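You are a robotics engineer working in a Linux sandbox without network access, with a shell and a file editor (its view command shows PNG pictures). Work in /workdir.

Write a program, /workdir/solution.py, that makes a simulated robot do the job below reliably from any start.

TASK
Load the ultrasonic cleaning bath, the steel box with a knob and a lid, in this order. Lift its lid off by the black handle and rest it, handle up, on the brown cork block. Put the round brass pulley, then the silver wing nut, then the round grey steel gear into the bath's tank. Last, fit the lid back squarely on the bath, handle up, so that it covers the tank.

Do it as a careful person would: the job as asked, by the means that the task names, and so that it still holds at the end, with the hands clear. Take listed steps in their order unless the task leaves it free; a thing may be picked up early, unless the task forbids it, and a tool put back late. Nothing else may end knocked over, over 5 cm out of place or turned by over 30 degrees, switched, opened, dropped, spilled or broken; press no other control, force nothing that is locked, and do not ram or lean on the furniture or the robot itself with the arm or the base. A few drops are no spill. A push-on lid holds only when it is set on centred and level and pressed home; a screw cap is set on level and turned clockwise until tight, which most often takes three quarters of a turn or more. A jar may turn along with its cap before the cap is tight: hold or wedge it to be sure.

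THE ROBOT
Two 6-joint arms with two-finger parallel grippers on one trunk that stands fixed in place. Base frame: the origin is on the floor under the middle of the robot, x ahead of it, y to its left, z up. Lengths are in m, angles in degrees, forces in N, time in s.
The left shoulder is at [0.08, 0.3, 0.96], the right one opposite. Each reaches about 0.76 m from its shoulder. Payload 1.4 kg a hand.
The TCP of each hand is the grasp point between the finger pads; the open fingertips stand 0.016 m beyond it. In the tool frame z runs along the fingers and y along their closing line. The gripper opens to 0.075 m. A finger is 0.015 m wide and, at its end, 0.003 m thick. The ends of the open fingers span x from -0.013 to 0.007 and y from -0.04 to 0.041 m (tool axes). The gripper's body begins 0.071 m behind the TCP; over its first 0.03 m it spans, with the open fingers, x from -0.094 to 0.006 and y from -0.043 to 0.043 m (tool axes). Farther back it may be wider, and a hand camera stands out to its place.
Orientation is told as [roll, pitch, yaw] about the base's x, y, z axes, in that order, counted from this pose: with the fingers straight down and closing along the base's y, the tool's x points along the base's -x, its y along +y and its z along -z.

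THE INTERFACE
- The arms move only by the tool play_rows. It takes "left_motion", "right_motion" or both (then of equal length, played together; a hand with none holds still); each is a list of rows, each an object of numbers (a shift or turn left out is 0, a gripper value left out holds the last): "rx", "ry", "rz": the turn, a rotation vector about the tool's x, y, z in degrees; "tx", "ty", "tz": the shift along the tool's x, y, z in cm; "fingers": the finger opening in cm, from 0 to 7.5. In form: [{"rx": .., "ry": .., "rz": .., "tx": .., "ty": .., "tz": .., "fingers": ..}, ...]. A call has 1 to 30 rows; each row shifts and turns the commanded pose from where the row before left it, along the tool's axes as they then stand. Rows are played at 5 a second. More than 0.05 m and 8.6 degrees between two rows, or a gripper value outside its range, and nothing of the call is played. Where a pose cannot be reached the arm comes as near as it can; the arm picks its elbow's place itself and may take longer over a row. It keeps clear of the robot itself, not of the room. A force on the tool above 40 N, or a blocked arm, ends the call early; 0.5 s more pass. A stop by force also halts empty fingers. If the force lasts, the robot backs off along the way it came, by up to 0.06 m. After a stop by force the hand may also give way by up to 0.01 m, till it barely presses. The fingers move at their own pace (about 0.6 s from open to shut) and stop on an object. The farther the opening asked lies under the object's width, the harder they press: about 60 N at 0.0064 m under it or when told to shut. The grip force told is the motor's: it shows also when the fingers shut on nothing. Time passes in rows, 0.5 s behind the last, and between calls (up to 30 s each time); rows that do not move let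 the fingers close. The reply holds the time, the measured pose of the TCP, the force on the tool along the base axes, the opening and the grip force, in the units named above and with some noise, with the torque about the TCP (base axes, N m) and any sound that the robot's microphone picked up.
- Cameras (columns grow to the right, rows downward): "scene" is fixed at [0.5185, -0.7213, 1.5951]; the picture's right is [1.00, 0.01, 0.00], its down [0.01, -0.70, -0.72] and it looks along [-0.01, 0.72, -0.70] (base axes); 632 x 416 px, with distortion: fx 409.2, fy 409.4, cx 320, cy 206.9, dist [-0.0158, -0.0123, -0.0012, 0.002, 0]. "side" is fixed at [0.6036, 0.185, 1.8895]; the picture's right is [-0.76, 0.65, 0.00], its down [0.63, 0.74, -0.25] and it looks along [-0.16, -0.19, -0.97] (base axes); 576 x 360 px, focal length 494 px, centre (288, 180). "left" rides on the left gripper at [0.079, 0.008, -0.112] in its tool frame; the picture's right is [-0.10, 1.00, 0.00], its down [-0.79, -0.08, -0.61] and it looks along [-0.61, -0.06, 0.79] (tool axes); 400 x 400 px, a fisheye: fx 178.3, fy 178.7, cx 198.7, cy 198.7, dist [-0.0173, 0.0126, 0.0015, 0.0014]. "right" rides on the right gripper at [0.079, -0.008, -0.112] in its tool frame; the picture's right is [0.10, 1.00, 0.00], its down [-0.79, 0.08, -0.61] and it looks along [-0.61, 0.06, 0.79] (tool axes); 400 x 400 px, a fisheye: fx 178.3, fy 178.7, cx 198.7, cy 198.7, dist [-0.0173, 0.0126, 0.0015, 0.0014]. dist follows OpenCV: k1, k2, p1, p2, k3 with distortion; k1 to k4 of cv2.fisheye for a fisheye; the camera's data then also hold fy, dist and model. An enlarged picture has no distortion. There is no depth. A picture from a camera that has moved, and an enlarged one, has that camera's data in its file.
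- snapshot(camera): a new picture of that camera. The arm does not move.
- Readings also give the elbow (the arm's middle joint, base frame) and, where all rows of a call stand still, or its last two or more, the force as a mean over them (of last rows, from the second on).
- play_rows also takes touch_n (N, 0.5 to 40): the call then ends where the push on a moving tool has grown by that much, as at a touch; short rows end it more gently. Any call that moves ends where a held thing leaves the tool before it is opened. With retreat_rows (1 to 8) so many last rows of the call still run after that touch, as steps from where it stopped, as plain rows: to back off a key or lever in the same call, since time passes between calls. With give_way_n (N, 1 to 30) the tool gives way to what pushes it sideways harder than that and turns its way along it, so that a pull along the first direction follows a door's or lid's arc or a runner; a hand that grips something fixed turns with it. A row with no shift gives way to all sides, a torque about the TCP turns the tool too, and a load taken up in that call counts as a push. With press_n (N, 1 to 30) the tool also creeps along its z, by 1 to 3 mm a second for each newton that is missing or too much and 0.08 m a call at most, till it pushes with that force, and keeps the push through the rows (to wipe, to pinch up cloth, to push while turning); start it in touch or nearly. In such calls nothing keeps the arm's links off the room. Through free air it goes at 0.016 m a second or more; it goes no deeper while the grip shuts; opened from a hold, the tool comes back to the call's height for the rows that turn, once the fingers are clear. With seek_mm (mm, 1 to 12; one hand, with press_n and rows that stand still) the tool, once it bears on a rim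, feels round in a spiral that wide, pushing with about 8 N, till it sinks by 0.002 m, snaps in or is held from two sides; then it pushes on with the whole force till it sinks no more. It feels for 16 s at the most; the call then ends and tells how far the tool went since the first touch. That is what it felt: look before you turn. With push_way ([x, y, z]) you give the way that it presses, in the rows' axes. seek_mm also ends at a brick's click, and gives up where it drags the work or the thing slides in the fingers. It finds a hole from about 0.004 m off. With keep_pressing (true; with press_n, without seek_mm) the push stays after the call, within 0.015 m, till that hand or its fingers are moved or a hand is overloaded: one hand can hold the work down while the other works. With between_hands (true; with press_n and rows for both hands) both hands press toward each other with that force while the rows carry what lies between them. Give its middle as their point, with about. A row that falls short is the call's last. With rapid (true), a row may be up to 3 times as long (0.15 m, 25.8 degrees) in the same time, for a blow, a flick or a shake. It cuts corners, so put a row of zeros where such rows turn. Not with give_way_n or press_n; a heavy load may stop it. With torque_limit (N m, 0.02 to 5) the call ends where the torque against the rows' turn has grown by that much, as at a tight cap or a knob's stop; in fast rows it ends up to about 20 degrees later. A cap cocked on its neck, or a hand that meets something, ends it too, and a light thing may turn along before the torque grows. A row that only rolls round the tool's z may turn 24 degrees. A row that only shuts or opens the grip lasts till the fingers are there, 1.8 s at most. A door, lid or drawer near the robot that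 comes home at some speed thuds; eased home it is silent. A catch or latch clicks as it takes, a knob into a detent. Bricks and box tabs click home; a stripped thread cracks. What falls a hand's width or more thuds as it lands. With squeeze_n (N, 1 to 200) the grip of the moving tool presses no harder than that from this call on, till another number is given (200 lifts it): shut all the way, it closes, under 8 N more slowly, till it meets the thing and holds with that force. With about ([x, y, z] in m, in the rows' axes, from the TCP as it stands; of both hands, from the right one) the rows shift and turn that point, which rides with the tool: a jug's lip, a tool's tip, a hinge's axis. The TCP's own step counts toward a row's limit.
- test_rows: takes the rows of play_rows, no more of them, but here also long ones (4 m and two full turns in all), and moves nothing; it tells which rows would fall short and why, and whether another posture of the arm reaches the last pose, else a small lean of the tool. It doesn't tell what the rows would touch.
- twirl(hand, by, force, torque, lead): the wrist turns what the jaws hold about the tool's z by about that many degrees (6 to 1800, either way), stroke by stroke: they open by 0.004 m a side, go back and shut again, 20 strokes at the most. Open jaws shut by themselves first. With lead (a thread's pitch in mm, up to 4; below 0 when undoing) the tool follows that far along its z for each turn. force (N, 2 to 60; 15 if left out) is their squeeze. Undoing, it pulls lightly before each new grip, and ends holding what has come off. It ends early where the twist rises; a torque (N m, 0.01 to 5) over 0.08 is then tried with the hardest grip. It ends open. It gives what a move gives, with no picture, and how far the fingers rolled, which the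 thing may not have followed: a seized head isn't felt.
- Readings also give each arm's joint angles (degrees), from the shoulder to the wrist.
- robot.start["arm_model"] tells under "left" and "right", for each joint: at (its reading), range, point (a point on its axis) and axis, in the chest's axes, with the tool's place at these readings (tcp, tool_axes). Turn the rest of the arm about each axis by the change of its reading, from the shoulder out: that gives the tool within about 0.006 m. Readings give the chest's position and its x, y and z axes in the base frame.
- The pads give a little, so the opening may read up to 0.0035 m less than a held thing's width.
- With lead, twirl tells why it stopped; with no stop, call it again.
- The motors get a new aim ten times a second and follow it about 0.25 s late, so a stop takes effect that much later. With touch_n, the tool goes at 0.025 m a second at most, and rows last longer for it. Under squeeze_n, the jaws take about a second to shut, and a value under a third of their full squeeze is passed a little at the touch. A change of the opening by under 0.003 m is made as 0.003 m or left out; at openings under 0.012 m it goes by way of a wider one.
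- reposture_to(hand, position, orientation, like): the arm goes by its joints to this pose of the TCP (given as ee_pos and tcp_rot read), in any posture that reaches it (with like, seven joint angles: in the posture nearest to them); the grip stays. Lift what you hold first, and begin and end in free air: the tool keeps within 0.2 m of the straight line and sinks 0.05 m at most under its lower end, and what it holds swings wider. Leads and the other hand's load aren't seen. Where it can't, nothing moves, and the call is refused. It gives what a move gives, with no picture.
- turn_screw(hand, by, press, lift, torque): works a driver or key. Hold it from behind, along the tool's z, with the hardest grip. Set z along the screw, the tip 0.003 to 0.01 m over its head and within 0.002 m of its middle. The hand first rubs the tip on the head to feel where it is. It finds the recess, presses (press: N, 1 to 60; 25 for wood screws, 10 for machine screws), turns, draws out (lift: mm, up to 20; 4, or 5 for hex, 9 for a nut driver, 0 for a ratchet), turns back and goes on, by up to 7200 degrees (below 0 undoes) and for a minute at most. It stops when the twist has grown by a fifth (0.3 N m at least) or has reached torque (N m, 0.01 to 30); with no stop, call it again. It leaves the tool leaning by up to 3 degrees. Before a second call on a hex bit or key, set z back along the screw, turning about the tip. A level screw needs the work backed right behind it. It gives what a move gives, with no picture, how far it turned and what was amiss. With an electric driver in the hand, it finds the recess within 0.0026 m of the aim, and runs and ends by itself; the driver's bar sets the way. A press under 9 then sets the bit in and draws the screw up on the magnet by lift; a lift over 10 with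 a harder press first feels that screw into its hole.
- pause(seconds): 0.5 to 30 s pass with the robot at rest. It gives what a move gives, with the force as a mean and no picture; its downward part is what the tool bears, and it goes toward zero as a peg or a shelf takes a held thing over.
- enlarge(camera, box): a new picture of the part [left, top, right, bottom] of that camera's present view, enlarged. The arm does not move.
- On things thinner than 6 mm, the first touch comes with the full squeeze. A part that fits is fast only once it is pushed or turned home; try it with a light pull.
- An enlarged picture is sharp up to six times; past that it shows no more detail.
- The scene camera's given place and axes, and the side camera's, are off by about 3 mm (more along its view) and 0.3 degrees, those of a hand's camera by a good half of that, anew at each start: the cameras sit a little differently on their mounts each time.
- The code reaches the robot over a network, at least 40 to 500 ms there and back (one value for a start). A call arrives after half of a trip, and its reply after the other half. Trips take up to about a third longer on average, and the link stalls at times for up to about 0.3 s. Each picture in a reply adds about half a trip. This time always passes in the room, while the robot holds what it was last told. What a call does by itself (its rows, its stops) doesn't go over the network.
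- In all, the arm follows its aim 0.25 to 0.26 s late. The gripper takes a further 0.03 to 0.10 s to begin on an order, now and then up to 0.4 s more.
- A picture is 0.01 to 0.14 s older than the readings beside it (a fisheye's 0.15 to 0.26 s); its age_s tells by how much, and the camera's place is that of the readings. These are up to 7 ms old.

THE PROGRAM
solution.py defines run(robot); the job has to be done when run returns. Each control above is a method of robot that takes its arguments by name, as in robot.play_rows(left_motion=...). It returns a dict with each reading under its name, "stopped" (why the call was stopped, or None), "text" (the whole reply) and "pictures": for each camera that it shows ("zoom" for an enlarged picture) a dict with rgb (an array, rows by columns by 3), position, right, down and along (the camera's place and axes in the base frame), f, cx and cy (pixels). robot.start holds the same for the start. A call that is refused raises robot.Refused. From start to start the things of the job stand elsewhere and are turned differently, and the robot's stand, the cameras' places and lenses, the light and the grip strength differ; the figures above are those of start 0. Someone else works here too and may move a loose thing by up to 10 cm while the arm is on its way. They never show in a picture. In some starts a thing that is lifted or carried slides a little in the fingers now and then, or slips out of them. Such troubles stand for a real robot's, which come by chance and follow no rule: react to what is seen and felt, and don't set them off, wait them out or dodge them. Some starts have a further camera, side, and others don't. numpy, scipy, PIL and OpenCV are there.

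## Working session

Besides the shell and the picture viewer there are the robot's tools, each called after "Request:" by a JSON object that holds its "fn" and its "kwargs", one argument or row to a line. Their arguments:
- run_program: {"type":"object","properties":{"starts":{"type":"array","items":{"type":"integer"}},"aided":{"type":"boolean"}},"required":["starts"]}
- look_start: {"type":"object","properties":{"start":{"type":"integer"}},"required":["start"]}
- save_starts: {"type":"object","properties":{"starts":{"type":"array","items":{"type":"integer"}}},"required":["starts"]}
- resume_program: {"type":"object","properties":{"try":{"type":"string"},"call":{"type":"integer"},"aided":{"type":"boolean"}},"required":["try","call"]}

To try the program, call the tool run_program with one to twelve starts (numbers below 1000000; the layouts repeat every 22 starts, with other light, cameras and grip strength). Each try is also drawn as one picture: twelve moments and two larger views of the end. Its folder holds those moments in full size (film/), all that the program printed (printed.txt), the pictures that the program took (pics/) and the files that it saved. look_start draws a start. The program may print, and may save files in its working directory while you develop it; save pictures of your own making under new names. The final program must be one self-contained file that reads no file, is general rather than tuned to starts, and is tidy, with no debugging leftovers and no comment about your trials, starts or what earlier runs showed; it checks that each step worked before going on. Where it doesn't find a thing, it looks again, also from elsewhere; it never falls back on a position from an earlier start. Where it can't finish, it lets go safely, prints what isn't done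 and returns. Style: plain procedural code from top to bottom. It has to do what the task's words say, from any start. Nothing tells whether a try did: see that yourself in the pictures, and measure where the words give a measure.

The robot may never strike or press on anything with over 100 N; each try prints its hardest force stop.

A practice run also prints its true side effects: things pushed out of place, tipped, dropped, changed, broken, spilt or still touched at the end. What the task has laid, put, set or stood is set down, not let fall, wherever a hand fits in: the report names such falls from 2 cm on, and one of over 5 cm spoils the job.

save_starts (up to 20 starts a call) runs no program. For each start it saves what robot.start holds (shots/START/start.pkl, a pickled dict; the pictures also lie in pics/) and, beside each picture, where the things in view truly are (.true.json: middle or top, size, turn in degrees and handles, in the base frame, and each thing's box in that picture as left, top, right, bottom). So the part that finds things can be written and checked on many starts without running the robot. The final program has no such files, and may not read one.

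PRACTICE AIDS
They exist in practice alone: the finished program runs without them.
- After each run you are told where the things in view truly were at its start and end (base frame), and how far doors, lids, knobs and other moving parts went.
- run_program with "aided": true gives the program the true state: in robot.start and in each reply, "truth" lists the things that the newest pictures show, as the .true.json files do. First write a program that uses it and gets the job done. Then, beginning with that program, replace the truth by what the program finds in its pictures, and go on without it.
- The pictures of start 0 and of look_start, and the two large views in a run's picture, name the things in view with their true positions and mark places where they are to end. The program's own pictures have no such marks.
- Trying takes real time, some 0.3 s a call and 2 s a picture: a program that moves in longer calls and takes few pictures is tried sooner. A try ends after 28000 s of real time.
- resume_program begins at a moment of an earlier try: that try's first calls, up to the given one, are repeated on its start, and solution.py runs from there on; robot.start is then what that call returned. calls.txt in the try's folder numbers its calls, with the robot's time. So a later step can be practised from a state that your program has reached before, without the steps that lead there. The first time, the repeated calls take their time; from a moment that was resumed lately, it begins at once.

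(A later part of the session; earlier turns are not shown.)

Request:
{"fn": "run_program", "kwargs": {
  "starts": [13,17,8,18,1,10],
  "aided": true
}}

```text
start 13: the program ran to its end; ended at 457 s after 195 calls; force stops 0; side effects: none; picture: runs/016_start13/film.png
truly, at the start (base frame, m): bath lid middle [0.59, 0.01, 0.976], turned -90.0 degrees; sanding block middle [0.569, 0.275, 0.795], turned 155.0 degrees; brass pulley middle [0.7, -0.286, 0.79], turned 17.0 degrees; wing nut middle [0.476, -0.247, 0.79], turned -72.0 degrees; steel gear middle [0.536, -0.275, 0.789], turned 178.0 degrees; ultrasonic bath middle [0.602, 0.01, 0.87], turned -90.0 degrees; ultrasonic bath power button middle [0.512, -0.085, 0.806], slid to -0.0 (shut 0.0, open 0.002); ultrasonic bath timer knob middle [0.506, -0.024, 0.812], turned to 0.0 degrees (shut 0.0, open 270.0); large screwdriver middle [0.594, 0.593, 0.792], turned -112.0 degrees; bath plug middle [0.702, -0.144, 0.8], turned -85.0 degrees; t-handle key middle [0.645, 0.535, 0.784], turned -35.0 degrees; digital scale tare button middle [0.759, -0.28, 0.799], slid to -0.0 (shut 0.0, open 0.002); sheet offcut middle [0.746, 0.455, 0.781], turned -90.0 degrees; small screwdriver middle [0.589, 0.656, 0.786], turned -128.0 degrees; aluminium bar middle [0.795, 0.289, 0.791], turned 87.0 degrees; black lever middle [0.655, 0.602, 0.787], turned -162.0 degrees
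truly, at the end (base frame, m): bath lid middle [0.575, 0.276, 0.826], turned -3.0 degrees; sanding block middle [0.569, 0.275, 0.795], turned 155.0 degrees; brass pulley middle [0.633, 0.089, 0.85], turned 73.0 degrees; wing nut middle [0.476, -0.247, 0.79], turned -72.0 degrees; steel gear middle [0.536, -0.275, 0.789], turned 178.0 degrees; ultrasonic bath middle [0.602, 0.01, 0.87], turned -90.0 degrees; feed handwheel middle [0.512, 0.73, 0.815], turned to 0.0 degrees (shut 0.0, open 360.0)
truly, parts that move: ultrasonic bath power button slides from 0 (shut) to 2 (open) mm: -0 at the start, -0 to -0 on the way, -0 at the end; ultrasonic bath timer knob turns from 0 (shut) to 270 (open) degrees: 0 at the start, 0 to 0 on the way, 0 at the end; digital scale tare button slides from 0 (shut) to 2 (open) mm: -0 at the start, -0 to -0 on the way, -0 at the end; feed handwheel turns from 0 (shut) to 360 (open) degrees: 0 at the start, 0 to 0 on the way, 0 at the end; tailstock handwheel turns from 0 (shut) to 360 (open) degrees: -0 at the start, -0 to -0 on the way, -0 at the end; drill lever turns from 0 (shut) to 72 (open) degrees: -0 at the start, -0 to -0 on the way, -0 at the end; drill switch turns from 0 (shut) to 24 (open) degrees: 0 at the start, 0 to 0 on the way, 0 at the end; table clamp screw turns from 0 (shut) to 360 (open) degrees: 0 at the start, 0 to 0 on the way, 0 at the end
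Not done: wing nut in the tank, steel gear in the tank, lid back on the bath

start 17: the program ran to its end; ended at 623 s after 309 calls; force stops 0; side effects: none; picture: runs/016_start17/film.png
truly, at the start (base frame, m): bath lid middle [0.59, 0.01, 0.976], turned -90.0 degrees; sanding block middle [0.562, 0.303, 0.795], turned -134.0 degrees; brass pulley middle [0.693, -0.209, 0.79], turned -165.0 degrees; wing nut middle [0.548, -0.309, 0.79], turned -52.0 degrees; steel gear middle [0.696, -0.313, 0.789], turned -15.0 degrees; ultrasonic bath middle [0.602, 0.01, 0.87], turned -90.0 degrees; ultrasonic bath power button middle [0.512, -0.085, 0.806], slid to -0.0 (shut 0.0, open 0.002); ultrasonic bath timer knob middle [0.506, -0.024, 0.812], turned to 0.0 degrees (shut 0.0, open 270.0); large screwdriver middle [0.594, 0.593, 0.792], turned -112.0 degrees; bath plug middle [0.702, -0.144, 0.8], turned -85.0 degrees; t-handle key middle [0.645, 0.535, 0.784], turned -35.0 degrees; digital scale tare button middle [0.759, -0.28, 0.799], slid to -0.0 (shut 0.0, open 0.002); bath cord middle [0.696, -0.095, 0.794]; sheet offcut middle [0.746, 0.455, 0.781], turned -90.0 degrees; small screwdriver middle [0.589, 0.656, 0.786], turned -128.0 degrees; aluminium bar middle [0.795, 0.289, 0.791], turned 87.0 degrees
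truly, at the end (base frame, m): bath lid middle [0.597, 0.01, 0.976], turned -89.0 degrees; sanding block middle [0.562, 0.303, 0.795], turned -134.0 degrees; brass pulley middle [0.623, 0.089, 0.85], turned -93.0 degrees; steel gear middle [0.635, -0.074, 0.849], turned 73.0 degrees; ultrasonic bath middle [0.602, 0.01, 0.87], turned -90.0 degrees
truly, parts that move: ultrasonic bath power button slides from 0 (shut) to 2 (open) mm: -0 at the start, -0 to -0 on the way, -0 at the end; ultrasonic bath timer knob turns from 0 (shut) to 270 (open) degrees: 0 at the start, 0 to 0 on the way, 0 at the end; digital scale tare button slides from 0 (shut) to 2 (open) mm: -0 at the start, -0 to -0 on the way, -0 at the end; feed handwheel turns from 0 (shut) to 360 (open) degrees: 0 at the start, 0 to 0 on the way, 0 at the end; tailstock handwheel turns from 0 (shut) to 360 (open) degrees: -0 at the start, -0 to -0 on the way, -0 at the end; drill lever turns from 0 (shut) to 72 (open) degrees: -0 at the start, -0 to -0 on the way, -0 at the end; drill switch turns from 0 (shut) to 24 (open) degrees: 0 at the start, 0 to 0 on the way, 0 at the end; drill chuck turns from 0 (shut) to 360 (open) degrees: 0 at the start, 0 to 0 on the way, 0 at the end
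STOP stopped in row 8 (left hand): the held thing left the tool; the commanded pose is now the measured one [-13.6  38.6  79.4  46.   37.2 -99.5] 0.0
Done.

start 8: the program ran to its end; ended at 435 s after 181 calls; force stops 0; side effects: none; picture: runs/016_start8/film.png
truly, at the start (base frame, m): bath lid middle [0.39, 0.21, 0.976], turned -90.0 degrees; sanding block middle [0.306, 0.438, 0.795], turned 15.0 degrees; brass pulley middle [0.487, -0.007, 0.79], turned -33.0 degrees; wing nut middle [0.271, 0.017, 0.79], turned -103.0 degrees; steel gear middle [0.383, 0.023, 0.789], turned -114.0 degrees; ultrasonic bath middle [0.402, 0.21, 0.87], turned -90.0 degrees; job card middle [0.555, -0.285, 0.781], turned -96.0 degrees; measuring jug middle [0.571, -0.462, 0.845], turned -140.0 degrees; ink pad middle [0.675, -0.335, 0.788], turned -90.0 degrees; digital scale tare button middle [0.559, -0.08, 0.799], slid to -0.0 (shut 0.0, open 0.002); inspection stamp middle [0.67, -0.24, 0.811], turned -67.0 degrees; soap cup middle [0.705, -0.428, 0.815], turned -102.0 degrees; ultrasonic bath timer knob middle [0.306, 0.176, 0.812], turned to 0.0 degrees (shut 0.0, open 270.0); bath plug middle [0.502, 0.056, 0.8], turned -85.0 degrees; digital scale middle [0.645, -0.025, 0.789], turned -90.0 degrees; large screwdriver middle [0.394, 0.793, 0.792], turned -112.0 degrees
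truly, at the end (base frame, m): bath lid middle [0.314, 0.449, 0.826], turned 0.0 degrees; sanding block middle [0.307, 0.438, 0.795], turned 15.0 degrees; brass pulley middle [0.416, 0.298, 0.85], turned 53.0 degrees; wing nut middle [0.271, 0.017, 0.79], turned -103.0 degrees; steel gear middle [0.383, 0.023, 0.789], turned -114.0 degrees; ultrasonic bath middle [0.402, 0.21, 0.87], turned -90.0 degrees; large screwdriver middle [0.394, 0.793, 0.792], turned -112.0 degrees; ultrasonic bath timer knob middle [0.306, 0.176, 0.812], turned to 0.0 degrees (shut 0.0, open 270.0); t-handle key middle [0.445, 0.735, 0.784], turned -35.0 degrees; measuring jug middle [0.571, -0.462, 0.845], turned -140.0 degrees; sheet offcut middle [0.546, 0.655, 0.781], turned -90.0 degrees
truly, parts that move: digital scale tare button slides from 0 (shut) to 2 (open) mm: -0 at the start, -0 to -0 on the way, -0 at the end; ultrasonic bath timer knob turns from 0 (shut) to 270 (open) degrees: 0 at the start, 0 to 0 on the way, 0 at the end; drill lever turns from 0 (shut) to 72 (open) degrees: -0 at the start, -0 to -0 on the way, -0 at the end; drill switch turns from 0 (shut) to 24 (open) degrees: 0 at the start, 0 to 0 on the way, 0 at the end; ultrasonic bath power button slides from 0 (shut) to 2 (open) mm: -0 at the start, -0 to -0 on the way, -0 at the end; drill quill slides from 0 (shut) to 36 (open) mm: -0 at the start, -0 to -0 on the way, -0 at the end; drill chuck turns from 0 (shut) to 360 (open) degrees: 0 at the start, 0 to 0 on the way, 0 at the end; table clamp screw turns from 0 (shut) to 360 (open) degrees: 0 at the start, 0 to 0 on the way, 0 at the end
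Not done: wing nut in the tank, steel gear in the tank, lid back on the bath

start 18: the program ran to its end; ended at 572 s after 266 calls; force stops 0; side effects: none; picture: runs/016_start18/film.png
truly, at the start (base frame, m): bath lid middle [0.54, -0.04, 0.976], turned -90.0 degrees; sanding block middle [0.462, 0.263, 0.795], turned 172.0 degrees; brass pulley middle [0.505, -0.345, 0.79], turned 58.0 degrees; wing nut middle [0.422, -0.147, 0.79], turned -158.0 degrees; steel gear middle [0.516, -0.265, 0.789], turned -1.0 degrees; ultrasonic bath middle [0.552, -0.04, 0.87], turned -90.0 degrees; ultrasonic bath power button middle [0.462, -0.135, 0.806], slid to -0.0 (shut 0.0, open 0.002); ultrasonic bath timer knob middle [0.456, -0.074, 0.812], turned to 0.0 degrees (shut 0.0, open 270.0); large screwdriver middle [0.544, 0.543, 0.792], turned -112.0 degrees; bath plug middle [0.652, -0.194, 0.8], turned -85.0 degrees; t-handle key middle [0.595, 0.485, 0.784], turned -35.0 degrees; bath cord middle [0.646, -0.145, 0.794]; digital scale tare button middle [0.709, -0.33, 0.799], slid to -0.0 (shut 0.0, open 0.002); sheet offcut middle [0.696, 0.405, 0.781], turned -90.0 degrees; small screwdriver middle [0.539, 0.606, 0.786], turned -128.0 degrees; black lever middle [0.605, 0.552, 0.787], turned -162.0 degrees
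truly, at the end (base frame, m): bath lid middle [0.545, -0.042, 0.976], turned -89.0 degrees; sanding block middle [0.463, 0.263, 0.795], turned 172.0 degrees; wing nut middle [0.554, 0.01, 0.85], turned 115.0 degrees; steel gear middle [0.56, -0.032, 0.849], turned -89.0 degrees; ultrasonic bath middle [0.552, -0.04, 0.87], turned -90.0 degrees; feed handwheel middle [0.462, 0.68, 0.815], turned to 0.0 degrees (shut 0.0, open 360.0); tailstock handwheel middle [0.526, 0.662, 0.883], turned to -0.0 degrees (shut 0.0, open 360.0); cross slide handwheel middle [0.384, 0.803, 0.827], turned to -0.0 degrees (shut 0.0, open 360.0); large screwdriver middle [0.544, 0.543, 0.792], turned -112.0 degrees; small screwdriver middle [0.539, 0.606, 0.786], turned -128.0 degrees; cross slide middle [0.472, 0.793, 0.849], slid to -0.0 (shut -0.022, open 0.009); lathe carriage middle [0.466, 0.803, 0.825], slid to 0.0 (shut -0.066, open 0.018)
truly, parts that move: ultrasonic bath power button slides from 0 (shut) to 2 (open) mm: -0 at the start, -0 to -0 on the way, -0 at the end; ultrasonic bath timer knob turns from 0 (shut) to 270 (open) degrees: 0 at the start, 0 to 0 on the way, 0 at the end; digital scale tare button slides from 0 (shut) to 2 (open) mm: -0 at the start, -0 to -0 on the way, -0 at the end; feed handwheel turns from 0 (shut) to 360 (open) degrees: 0 at the start, 0 to 0 on the way, 0 at the end; tailstock handwheel turns from 0 (shut) to 360 (open) degrees: -0 at the start, -0 to -0 on the way, -0 at the end; cross slide handwheel turns from 0 (shut) to 360 (open) degrees: -0 at the start, -0 to -0 on the way, -0 at the end; cross slide slides from -22 (shut) to 9 (open) mm: -0 at the start, -0 to -0 on the way, -0 at the end; lathe carriage slides from -66 (shut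) to 18 (open) mm: 0 at the start, 0 to 0 on the way, 0 at the end
Done.

start 1: the program ran to its end; ended at 627 s after 311 calls; force stops 0; side effects: none; picture: runs/016_start1/film.png
truly, at the start (base frame, m): bath lid middle [0.54, 0.01, 0.976], turned -90.0 degrees; sanding block middle [0.508, 0.255, 0.795], turned 136.0 degrees; brass pulley middle [0.551, -0.342, 0.79], turned -29.0 degrees; wing nut middle [0.54, -0.291, 0.79], turned -143.0 degrees; steel gear middle [0.617, -0.321, 0.789], turned 79.0 degrees; ultrasonic bath middle [0.552, 0.01, 0.87], turned -90.0 degrees; ultrasonic bath power button middle [0.462, -0.085, 0.806], slid to -0.0 (shut 0.0, open 0.002); ultrasonic bath timer knob middle [0.456, -0.024, 0.812], turned to 0.0 degrees (shut 0.0, open 270.0); bath plug middle [0.652, -0.144, 0.8], turned -85.0 degrees; large screwdriver middle [0.544, 0.593, 0.792], turned -112.0 degrees; digital scale tare button middle [0.709, -0.28, 0.799], slid to -0.0 (shut 0.0, open 0.002); t-handle key middle [0.595, 0.535, 0.784], turned -35.0 degrees; bath cord middle [0.646, -0.095, 0.794]; sheet offcut middle [0.696, 0.455, 0.781], turned -90.0 degrees; aluminium bar middle [0.745, 0.289, 0.791], turned 87.0 degrees; brass bar middle [0.745, 0.246, 0.791], turned 86.0 degrees
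truly, at the end (base frame, m): bath lid middle [0.543, 0.009, 0.976], turned -90.0 degrees; sanding block middle [0.508, 0.255, 0.795], turned 136.0 degrees; brass pulley middle [0.58, -0.073, 0.85], turned -33.0 degrees; steel gear middle [0.561, -0.053, 0.858], turned 177.0 degrees; ultrasonic bath middle [0.552, 0.01, 0.87], turned -90.0 degrees; feed handwheel middle [0.462, 0.73, 0.815], turned to 0.0 degrees (shut 0.0, open 360.0); tailstock handwheel middle [0.526, 0.712, 0.883], turned to -0.0 degrees (shut 0.0, open 360.0); large screwdriver middle [0.544, 0.593, 0.792], turned -112.0 degrees; small screwdriver middle [0.539, 0.656, 0.786], turned -128.0 degrees; cross slide handwheel middle [0.384, 0.853, 0.827], turned to -0.0 degrees (shut 0.0, open 360.0)
truly, parts that move: ultrasonic bath power button slides from 0 (shut) to 2 (open) mm: -0 at the start, -0 to -0 on the way, -0 at the end; ultrasonic bath timer knob turns from 0 (shut) to 270 (open) degrees: 0 at the start, 0 to 0 on the way, 0 at the end; digital scale tare button slides from 0 (shut) to 2 (open) mm: -0 at the start, -0 to -0 on the way, -0 at the end; feed handwheel turns from 0 (shut) to 360 (open) degrees: 0 at the start, 0 to 0 on the way, 0 at the end; tailstock handwheel turns from 0 (shut) to 360 (open) degrees: -0 at the start, -0 to -0 on the way, -0 at the end; cross slide handwheel turns from 0 (shut) to 360 (open) degrees: -0 at the start, -0 to -0 on the way, -0 at the end; drill lever turns from 0 (shut) to 72 (open) degrees: -0 at the start, -0 to -0 on the way, -0 at the end; drill switch turns from 0 (shut) to 24 (open) degrees: 0 at the start, 0 to 0 on the way, 0 at the end
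Done.

start 10: the program ran to its end; ended at 575 s after 255 calls; force stops 0; side effects: none; picture: runs/016_start10/film.png
truly, at the start (base frame, m): bath lid middle [0.518, -0.143, 0.976], turned -90.0 degrees; sanding block middle [0.477, 0.118, 0.795], turned 99.0 degrees; brass pulley middle [0.578, -0.484, 0.79], turned 177.0 degrees; wing nut middle [0.421, -0.32, 0.79], turned 129.0 degrees; steel gear middle [0.507, -0.39, 0.789], turned -70.0 degrees; ultrasonic bath middle [0.53, -0.143, 0.87], turned -90.0 degrees; ultrasonic bath power button middle [0.439, -0.237, 0.806], slid to -0.0 (shut 0.0, open 0.002); ultrasonic bath timer knob middle [0.433, -0.177, 0.812], turned to 0.0 degrees (shut 0.0, open 270.0); large screwdriver middle [0.544, 0.493, 0.792], turned -112.0 degrees; t-handle key middle [0.595, 0.435, 0.784], turned -35.0 degrees; small screwdriver middle [0.539, 0.556, 0.786], turned -128.0 degrees; black lever middle [0.605, 0.502, 0.787], turned -162.0 degrees; sheet offcut middle [0.696, 0.355, 0.781], turned -90.0 degrees; tailstock handwheel middle [0.526, 0.612, 0.883], turned to -0.0 degrees (shut 0.0, open 360.0); feed handwheel middle [0.462, 0.63, 0.815], turned to 0.0 degrees (shut 0.0, open 360.0); spacer tube middle [0.726, 0.352, 0.787], turned -117.0 degrees
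truly, at the end (base frame, m): bath lid middle [0.523, -0.145, 0.976], turned -88.0 degrees; sanding block middle [0.477, 0.118, 0.795], turned 99.0 degrees; brass pulley middle [0.533, -0.078, 0.85], turned 107.0 degrees; steel gear middle [0.54, -0.217, 0.849], turned -12.0 degrees; ultrasonic bath middle [0.53, -0.143, 0.87], turned -90.0 degrees; feed handwheel middle [0.462, 0.63, 0.815], turned to 0.0 degrees (shut 0.0, open 360.0); cross slide handwheel middle [0.384, 0.753, 0.827], turned to -0.0 degrees (shut 0.0, open 360.0); tailstock handwheel middle [0.526, 0.612, 0.883], turned to -0.0 degrees (shut 0.0, open 360.0); cross slide middle [0.472, 0.743, 0.849], slid to -0.0 (shut -0.022, open 0.009); large screwdriver middle [0.544, 0.493, 0.792], turned -112.0 degrees; small screwdriver middle [0.539, 0.556, 0.786], turned -128.0 degrees; ultrasonic bath power button middle [0.439, -0.237, 0.806], slid to -0.0 (shut 0.0, open 0.002); half-turned bar middle [0.526, 0.777, 0.885], turned 86.0 degrees
truly, parts that move: ultrasonic bath power button slides from 0 (shut) to 2 (open) mm: -0 at the start, -0 to -0 on the way, -0 at the end; ultrasonic bath timer knob turns from 0 (shut) to 270 (open) degrees: 0 at the start, 0 to 0 on the way, 0 at the end; tailstock handwheel turns from 0 (shut) to 360 (open) degrees: -0 at the start, -0 to -0 on the way, -0 at the end; feed handwheel turns from 0 (shut) to 360 (open) degrees: 0 at the start, 0 to 0 on the way, 0 at the end; cross slide handwheel turns from 0 (shut) to 360 (open) degrees: -0 at the start, -0 to -0 on the way, -0 at the end; cross slide slides from -22 (shut) to 9 (open) mm: -0 at the start, -0 to -0 on the way, -0 at the end; drill switch turns from 0 (shut) to 24 (open) degrees: 0 at the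 start, 0 to 0 on the way, 0 at the end; drill lever turns from 0 (shut) to 72 (open) degrees: -0 at the start, -0 to -0 on the way, -0 at the end
Done.
```

```bash
cd /workdir; cat dev/log.sh; ls runs | tail -20; dev/log.sh 016_start13 | tail -60
```

```text
#!/bin/bash
# usage: log.sh run from to
sed 's/array//g; s/  */ /g; s/\[ /[/g' runs/$1*/dev.txt | grep -v 'TRUE tank\| note \|TEXT' | awk -F'[[ ]' -v a=${2:-0} -v b=${3:-9999} '$2>=a && $2<=b' | cut -c1-${4:-190}
012_start11
012_start6
012_start9
013_start3
014_start0
014_start11
014_start6
014_start9
015_start11
015_start13
015_start14
015_start2
015_start5
015_start7
016_start1
016_start10
016_start13
016_start17
016_start18
016_start8
[59 136] pick plan right -383.0 [-126.2 17.2 48.7]
[77 186] calib right 668 0.41 [-24.9 13.8 9.1 0.2] [0.2 -0.1 -0.5 -3.2 1.7 0.4]
[77 186] tank plan right [1.6 -7.9 -12.1 -10.2] [159.4 -12. 60.4] [-69.8 27.8 28. ] [52. 24. 13. 8. 8. 8.] 7.7 0.184
[81 204] rim [0.8 0.1 0. -0.3] 0.32
[82 204] pick plan left -1018.6 [-154.8 17.2 48.7]
[82 204] pick plan right -429.4 [-126.7 17.2 48.7]
[89 228] close brass pulley [(([692. , -285.5, 788. , 138.6]), ([48., 36.]), 1341, 0.76, 0.82, 1.5)]
[93 237] close brass pulley [(([693.9, -283.6, 788. , 127.9]), ([46., 36.]), 1285, 0.74, 0.81, 1.4)]
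[97 245] close brass pulley []
[108 277] close brass pulley [(([690.9, -279.4, 788. , 172.3]), ([42., 36.]), 1177, 0.59, 0.82, 0.7)]
[108 277] pick plan right 14.8 [-153. -6.6 41.1]
[112 286] near [(([6.4, 1.7]), 1744)]
[112 286] TRUE near [9.1 -6.6 2. ] yaw 25 tilt 0 z 0.79
[112 286] crossed [0.6 -0.3 3.3]
[122 305] touch True 0.02 [2.2 0. -4.9] [0.8, -0.2, 4.6]
[124 309] grip 0.0326 50.8 [3. -0.5 -1.3] [1.7 0. 11.8]
[128 315] TRUE lifted [6.6 -6.3 -0.6] yaw 17 tilt 0 z 0.845
[128 315] tank plan right [2.5 -6.3 -5.6 -10.4] [161.1 -12.7 61.4] [-73.7 28.2 28.1] [35. 32. 14. 9. 9. 9.] 8.6 0.193
[138 337] in place [0.3 -0.7 0. -0. ] 0.27
[139 343] down 3 1.7 0.0326 [-5.1, -2.1, -1.5]
[140 346] down 6 2.1 0.0326 [-7.6, -2.8, -1.9]
[141 349] down 9 2.9 0.0326 [-2.9, -1.9, 0.2]
[142 351] down 12 0.4 0.0323 [-4.0, -1.4, 0.2]
[144 355] down 15 2.1 0.0326 [-3.8, -1.5, -0.3]
[145 355] TRUE bottom [2.1 -7.6 0.7] yaw 75 tilt 21 z 0.877
[156 380] rim [0.9 -0.4 0. -0.5] 0.32
[157 380] newcomer 961.0 1694
[157 380] TRUE in [1.3 -10.4 2. ] yaw 73 tilt 0 z 0.85
[157 380] wing nut
[157 380] pick plan left -231.8 [-29. -17.2 48.7]
[157 380] pick plan right -882.4 [2.9 -17.2 48.7]
[164 404] rim [0.9 -3.8 0. -0.4] 0.38
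[165 404] pick plan left -231.8 [-29.1 -17.2 48.7]
[165 404] pick plan right -882.4 [2.9 -17.2 48.7]
[169 413] close wing nut [(([773. , 457.2, 788. , 62.8]), ([47., 9.]), 368, 0.11, 0.97, 1.2)]
[169 413] pick plan left -240.2 [-28.3 -17.2 48.7]
[169 413] pick plan left -240.2 [-28.3 -17.2 48.7]
[169 413] pick plan right -903.6 [3.3 -17.2 48.7]
[173 419] close wing nut [(([772.9, 453.2, 788. , 62.9]), ([46., 9.]), 333, 0.11, 0.94, 1.2)]
[173 419] pick plan left -238.8 [-28.6 -17.2 48.7]
[173 419] pick plan left -238.8 [-28.6 -17.2 48.7]
[173 419] pick plan right -895.9 [3.1 -17.2 48.7]
[177 425] close wing nut []
[179 428] close wing nut [(([772.3, 456.7, 788. , 62.7]), ([47., 9.]), 341, 0.11, 0.92, 1.2)]
[179 428] pick plan left -238.9 [-28.2 -17.2 48.7]
[179 428] pick plan left -238.9 [-28.2 -17.2 48.7]
[179 428] pick plan right -901.2 [3.4 -17.2 48.7]
[183 434] close wing nut []
[185 437] close wing nut [(([772.1, 457.5, 788. , 63. ]), ([47., 9.]), 369, 0.1, 0.97, 1.2)]
[185 437] pick plan left -238.9 [-28.3 -17.2 48.7]
[185 437] pick plan left -238.9 [-28.4 -17.2 48.7]
[185 437] pick plan right -902.5 [3.2 -17.2 48.7]
[189 443] close wing nut [(([772.6, 456.8, 788. , 63.3]), ([47., 10.]), 372, 0.12, 0.94, 1.1)]
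[189 443] pick plan left -239.5 [-28.7 -17.2 48.7]
[189 443] pick plan left -239.5 [-28.7 -17.2 48.7]
[189 443] pick plan right -902.0 [2.9 -17.2 48.7]
[193 448] close wing nut [(([772.7, 456.8, 788. , 62.8]), ([47., 8.]), 325, 0.11, 0.95, 1.2)]
[193 448] pick plan left -239.6 [-28.3 -17.2 48.7]
[195 457] Not done: wing nut in the tank, steel gear in the tank, lid back on the bath
[195 457] cpu 37 drift [([-0.1, -1.1, 0.8, 0.4, 0.3, 0.4]), ([-0.4, -0.5, 0.1, 0.7, -0.3, 0.1])]
```

```bash
cd /workdir; cat src/i_job.py
```

```text
# ---------------------------------------------------------------- handling the lid

def line_to(arm, p, R, count=4):
    """Joint waypoints for a straight run of the hand to a pose."""
    start, start_R = hand_pose(arm)
    share = np.linspace(0, 1, count + 1)[1:, None]
    twist = Rotation.from_matrix(R @ start_R.T).as_rotvec()
    return inverse(arm, start + share * (p - start), Rotation.from_rotvec(share * twist).as_matrix() @ start_R)


def go_straight(arm, p, R, tolerance=0.002):
    waypoints = line_to(arm, p, R)
    return follow(arm, waypoints, 0.015) and settle(arm, waypoints[-1], tolerance)


def hand_on(lid, grip):
    p, R = poses(lid)
    return p + R @ grip[0], R @ grip[1]


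def holds_handle(arm):
    return holds(arm, 0.004, 0.014)


def grasp_lid(arm, grip):
    """Close the hand on the handle. Returns the grip as it came out, or None."""
    lid = world['lid']
    p, R = hand_on(lid, grip)
    set_fingers(arm, LID_OPENING)
    near = inverse(arm, p + stand_off(R)[1], R)
    if not (travel(arm, near) and settle(arm, near, 0.003)):
        return None
    picture = snapshot(arm['name'])
    seen, score = fit_outline([picture], LID, lid, [0.015, 0.015, 0, 0.06, 0, 0], coarse=0.006)
    handle, handle_score = fit_outline([picture], HANDLE, seen, [0.008, 0.008, 0, 0, 0, 0], coarse=0.004)
    print('  near lid', (seen - lid)[:4] * [1000, 1000, 1000, 57.3], round(score, 2), (handle - lid)[:2] * 1000, round(handle_score, 2))  # DEV
    if handle_score < 0.2:
        return None
    across = R[:, 1] * ((handle - lid)[:3] @ R[:, 1])
    lid, p = lid + np.r_[across, 0, 0, 0], p + across
    if go_straight(arm, p + stand_off(R)[0], R) and go_straight(arm, p, R, 0.0015):
        set_fingers(arm, 0)
        print('  grip', opening(arm), (hand_pose(arm)[0] - p) @ R * 1000)  # DEV
        if holds_handle(arm):
            (hand_p, hand_R), (lid_p, lid_R) = hand_pose(arm), poses(lid)
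            hand_p = hand_p - R[:, 1] * ((hand_p - p) @ R[:, 1])
            return lid_R.T @ (hand_p - lid_p), lid_R.T @ hand_R
    release_lid(arm)
    return None


def release_lid(arm):
    set_fingers(arm, LID_OPENING)
    p, R = hand_pose(arm)
    for shift in stand_off(R):
        go_straight(arm, p + shift, R, 0.005)


def carry_lid(arm, grip, target):
    """Carry the gripped lid over and rest it at the target. False if it leaves the hand, is held up or meets nothing there."""
    way = carry_poses(world['lid'], target[None])[0]
    for stage in (way[1:7], way[7:13], np.linspace(way[12], target + [0, 0, 0.012, 0, 0, 0], 6)[1:]):
        q = inverse(arm, *hand_on(stage, grip))
        arrived = (follow(arm, q, 0.025) or holds_handle(arm)) and settle(arm, q[-1], 0.003)
        p, R = hand_pose(arm)
        R = R @ grip[1].T
        world['lid'] = np.r_[p - R @ grip[0], stage[-1, 3] + Rotation.from_matrix(R @ poses(stage[-1])[1].T).as_rotvec()[2], 0, 0]
        print('  carry', opening(arm), round(miss(arm, q[-1]) * 1000, 1))  # DEV
        watch('carry', stage[-1], arm)  # DEV
        if not (arrived and holds_handle(arm)):
            return False
    follow(arm, [inverse(arm, *hand_on(target, grip))], 0.005)
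    world['lid'] = target
    return touch_down(arm, 0.02)


def move_lid(arm, support, spare):
    """Take the lid from where it lies and rest it on the support; if that fails, put it back."""
    source = world['lid']
    plan = plan_lid(arm, source, support, spare)
    grip = plan and grasp_lid(arm, plan[0])
    if grip:
        if not carry_lid(arm, grip, plan[1]) and holds_handle(arm):
            carry_lid(arm, grip, source)
        if not holds_handle(arm):
            world['lid'][2] = BATH_TOP if np.linalg.norm((world['lid'] - world['bath'])[:2]) < 0.1 else BLOCK_TOP
        release_lid(arm)


def lid_onto_block(arm):
    closed = world['lid']
    for _ in range(6):
        block = find_block(arm)
        if block is not None:
            watch('block', block, arm)  # DEV
            move_lid(arm, block + [0, 0, LID_THICKNESS, 0, 0, 0], (0.04, 0.015))
        elif world['lid'][2] < BLOCK_TOP + 0.08:
            move_lid(arm, closed, (0, 0))
        else:
            return False
        lid = find_lid(arm)
        watch('found', world['lid'], arm)  # DEV
        if lid is None:
            return False
        if abs(lid[2] - BLOCK_TOP) < 0.01 and not lid[4:].any():
            is_open = find_open_bath(closed - [0, 0, LID_THICKNESS, 0, 0, 0])
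            world['lid offset'] = np.clip(0.75 * (closed - world['bath'])[:2], -0.01, 0.01)
            return is_open
    return False


def slide_lid(arm, seat):
    """Slide the lid, which lies on the bath, the last millimetres to its seat."""
    lid = world['lid']
    plan = plan_lid(arm, lid, seat, (0, 0))
    if plan and grasp_lid(arm, plan[0]):
        (p, R), twist = hand_pose(arm), turn(Z, seat[3] - lid[3])
        go_straight(arm, seat[:3] + twist @ (p - lid[:3]), twist @ R, 0.0012)
        world['lid'] = seat
        release_lid(arm)


def lid_onto_bath(arm):
    find_open_bath(world['bath'])
    seat, off = world['bath'] + np.r_[world['lid offset'], LID_THICKNESS, 0, 0, 0], np.inf
    for attempt in range(8):
        if off < 0.02:
            slide_lid(arm, seat)
        elif find_lid(arm) is not None:
            watch('found', world['lid'], arm)  # DEV
            move_lid(arm, seat, (0, 0))
        else:
            return False
        park(arm)
        lid, score = refit(LID, seat, 0.03)
        print('  seat', (lid - seat)[:4] * [1000, 1000, 1000, 57.3], round(score, 2))  # DEV
        off = np.linalg.norm((lid - seat)[:4] * [1, 1, 0, 0.12]) if score > 0.25 else np.inf
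        if off < 0.02:
            world['lid'] = lid
        if off < 0.004 + 0.0005 * attempt:
            return True
    return False


# ---------------------------------------------------------------- handling the parts

def pick(arm, name, above):
    """Lift a part that a camera has just seen from above. Returns where it is in the tool's axes, or None."""
    part = world['parts'][name]
    pose, plan = part['pose'], plan_pick(arm, name, part)
    if plan is None:
        return None
    p, R = plan
    set_fingers(arm, pick_opening(part))
    near = inverse(arm, p + 0.045 * Z, R)
    if not (travel(arm, near, 0.025) and settle(arm, near, 0.003)):
        return None
    picture = enlarge(arm['name'], around(pose, 0.03, 0.015))
    found = [] if picture is None else patches(picture, pose[:3], 0.05)
    found = [patch for patch in found if patch['area'] > 0.4 * part['area'] and np.linalg.norm((patch['pose'] - pose)[:2]) < 0.015]
    print('  near', [((q['pose'] - pose)[:2] * 1000, q['area']) for q in found])  # DEV
    watch('near', pose, arm, name)  # DEV
    if not found:
        return None
    seen = cross_rays(pose, (above, picture['position']), (pose[:3], max(found, key=lambda patch: patch['area'])['pose'][:3]))
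    print('  crossed', (seen - pose)[:3] * 1000)  # DEV
    p = p + (seen - pose)[:3]
    go_straight(arm, p + 0.025 * Z, R)
    go_straight(arm, p + 0.004 * Z, R, 0.0015)
    touch_down(arm, 0.015)
    low_p, low_R = hand_pose(arm)
    held = low_R.T @ (np.r_[seen[:2], low_p[2] - p[2] + seen[2]] - low_p) * [1, 0, 1]
    set_fingers(arm, 0)
    world['handled'].add(name)
    print('  grip', opening(arm), world['reading'][arm['name'] + '_grasp_force'], (low_p - p) * 1000, held * 1000)  # DEV
    if not holds(arm, most=part['size'][1] + 0.005):
        set_fingers(arm, pick_opening(part))
    go_straight(arm, p + 0.05 * Z, R, 0.006)
    watch('lifted', pose, arm, name, held)  # DEV
    return held if holds(arm) else None


def carry_part(arm, held, goal):
    return travel(arm, goal, 0.025, np.r_[held, 0.02][None], 0.035) and settle(arm, goal, 0.003) and holds(arm)


def set_down(arm, name, held, part):
    """Rest the held part on the bench, as part tells, and let go of it. False if it isn't brought there."""
    plan = plan_pick(arm, name, part)
    if not (plan and carry_part(arm, held, inverse(arm, plan[0] + 0.045 * Z, plan[1]))):
        return False
    p, R = plan
    go_straight(arm, p + 0.012 * Z, R)
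    touch_down(arm, 0.025)
    set_fingers(arm, pick_opening(part))
    go_straight(arm, p + 0.05 * Z, R, 0.006)
    return True


def bath_is_in_place(arm):
    """Whether the reference camera and the hand's camera together show the rim where it should be."""
    bath = world['bath']
    pictures = [enlarge(world['reference'], around(bath, 0.27)), snapshot(arm['name'])]
    seen, score = fit_outline(pictures, RIM, bath, [0.11, 0.11, 0, 0.4, 0, 0], first=20000)
    print('  in place', (seen - bath)[:4] * [1000, 1000, 1000, 57.3], round(score, 2))  # DEV
    return score < 0.15 or np.linalg.norm((seen - bath)[:4] * [1, 1, 0, 0.1]) < 0.012


def lower_into_tank(arm, name, held):
    """Carry a part to the tank's floor and let go there. False if that didn't come about."""
    ways = (plan_tank(arm, held, opening(arm))[0] for _ in range(3))
    way = next((way for way in ways if way is not None), None)
    if way is None or not (carry_part(arm, held, way[0]) and bath_is_in_place(arm)):
        return False
    depth, on_track = 0, True
    while on_track and depth < 15:
        watch('tank', world['bath'], arm, name, held)  # DEV
        depth += 3
        on_track = follow(arm, way[depth - 2:depth + 1], 0.012) and miss(arm, way[depth]) < 0.014
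        if on_track:
            settle(arm, way[depth], 0.003, tries=2)
        on_track = on_track and holds(arm) and miss(arm, way[depth]) < 0.01
        print('  down', depth, round(miss(arm, way[depth]) * 1000, 1), opening(arm), world['reading'][arm['name'] + '_contact_force'])  # DEV
    watch('bottom', world['bath'], arm, name, held)  # DEV
    if on_track:
        set_fingers(arm, opening(arm) + 0.008)
    for depth in range(depth - 3, -1, -3):
        follow(arm, way[depth:depth + 3][::-1], 0.015)
        settle(arm, way[depth], 0.004, tries=2)
    return on_track


def rate_tank_reach(arm):
    """Note how well an arm gets into the tank. At a near tie the right arm, on the parts' side, comes first."""
    way, rating = plan_tank(arm, 0.009 * Z, 0.033)
    arm['reaches tank'], arm['tank rating'] = way is not None, rating - 0.002 * arm['side']


def take_turn(arm):
    """Put the other arm out of the way, and see that this one knows its errors."""
    if not all(park(other) for other in world['arms'].values() if other is not arm):
        return False
    if not arm['calibrated'] and calibrate(arm, RIM, world['bath']):
        rate_tank_reach(arm)
    return arm['calibrated']


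def arms_for(name):
    """The arms, best first: those that can take the part where it was last seen, then by how well they get into the tank."""
    known = world['parts'].get(name)
    return sorted(world['arms'].values(), key=lambda arm: (known is not None and plan_pick(arm, name, known) is None, -arm['tank rating']))


def fetch(name):
    """Find the part and lift it with the first arm that can. Returns that arm and where it holds the part, or None."""
    for _ in range(6):
        for arm in arms_for(name):
            above = find_part(arm, name) if take_turn(arm) else None
            if above is not None:
                break
        else:
            return None
        held = pick(arm, name, above)
        if held is not None:
            return arm, held
    return None


def load(name):
    """Get a part into the tank, by way of the bench if the arm that can fetch it doesn't reach the tank."""
    watcher = max(arms_for(name), key=lambda arm: arm['reaches tank'])
    view = plan_view(watcher, tank_floor()[10::99, 10::193].reshape(-1, 3), 0.32) if take_turn(watcher) else None
    before, let_go = look_into_tank(watcher, view), False
    for _ in range(6):
        fetched = fetch(name)
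        if fetched is None:
            break
        (arm, held), part = fetched, world['parts'].pop(name)
        if arm['reaches tank']:
            let_go = lower_into_tank(arm, name, held)
        else:
            part = find_shared_spot(arm, name, part) or part
        on_bench = holds(arm) and any(set_down(arm, name, held, part) for _ in range(2))
        if holds(arm):
            return False
        last_place = np.r_[hand_pose(arm)[0][:2], part['pose'][2:]]
        spot = None if on_bench or not take_turn(watcher) else newcomer(before, look_into_tank(watcher, view))
        if spot is not None:
            watch('in', np.r_[spot, 0, 0, 0], arm, name)  # DEV
            world['loaded'].append(spot)
            return True
        world['parts'][name] = dict(part, pose=last_place)
        if on_bench and arm['reaches tank']:
            find_open_bath(world['bath'])
    return let_go


# ---------------------------------------------------------------- the job

def do_job():
    """Take the steps in their order; returns those that are not done."""
    left, arms = world['arms']['left'], world['arms'].values()
    todo = ['lid on the cork block', *(name + ' in the tank' for name in PARTS), 'lid back on the bath']
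    world['bath'] = world['lid'] = find_closed_bath()
    if world['lid'] is None or not all(map(park, arms)):
        return todo
    world['bath'] = world['lid'] = refit(LID, world['lid'], 0.04)[0]
    watch('closed', world['lid'], left)  # DEV
    if not (calibrate(left, LID, world['lid']) and lid_onto_block(left)):
        return todo
    for arm in arms:
        rate_tank_reach(arm)
    middle = bench_spots()[0]
    note_parts([patch for picture in fixed_pictures(around(middle, 0.3)) for patch in patches(hide_bath(picture), middle, 0.3)], 2.2)
    for done, name in enumerate(PARTS, 1):
        print(name)  # DEV
        if not load(name):
            return todo[done:]
        world['waiting'].remove(name)
        world['parts'].pop(name, None)
    print('lid back')  # DEV
    return [] if take_turn(left) and lid_onto_bath(left) else todo[-1:]


def run(robot):
    world.clear()
    world.update(robot=robot, reading=robot.start, arms={}, parts={}, waiting=list(PARTS), handled=set(), loaded=[])
    for name, side in (('left', 1), ('right', -1)):
        arm = {'name': name, 'side': side, 'base': SHOULDERS[name], 'error': ERROR_MEAN, 'heading': np.zeros(6), 'calibrated': False}
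        world['arms'][name], arm['aim'] = arm, read_joints(arm)
        prepare(robot.start['pictures'][name], arm)
    world['fixed'] = [camera for camera in robot.start['pictures'] if camera not in world['arms']]
    undone = do_job()
    if world['bath'] is not None:
        for arm in world['arms'].values():
            park(arm)
    print('Not done: ' + ', '.join(undone) if undone else 'Done.')
```

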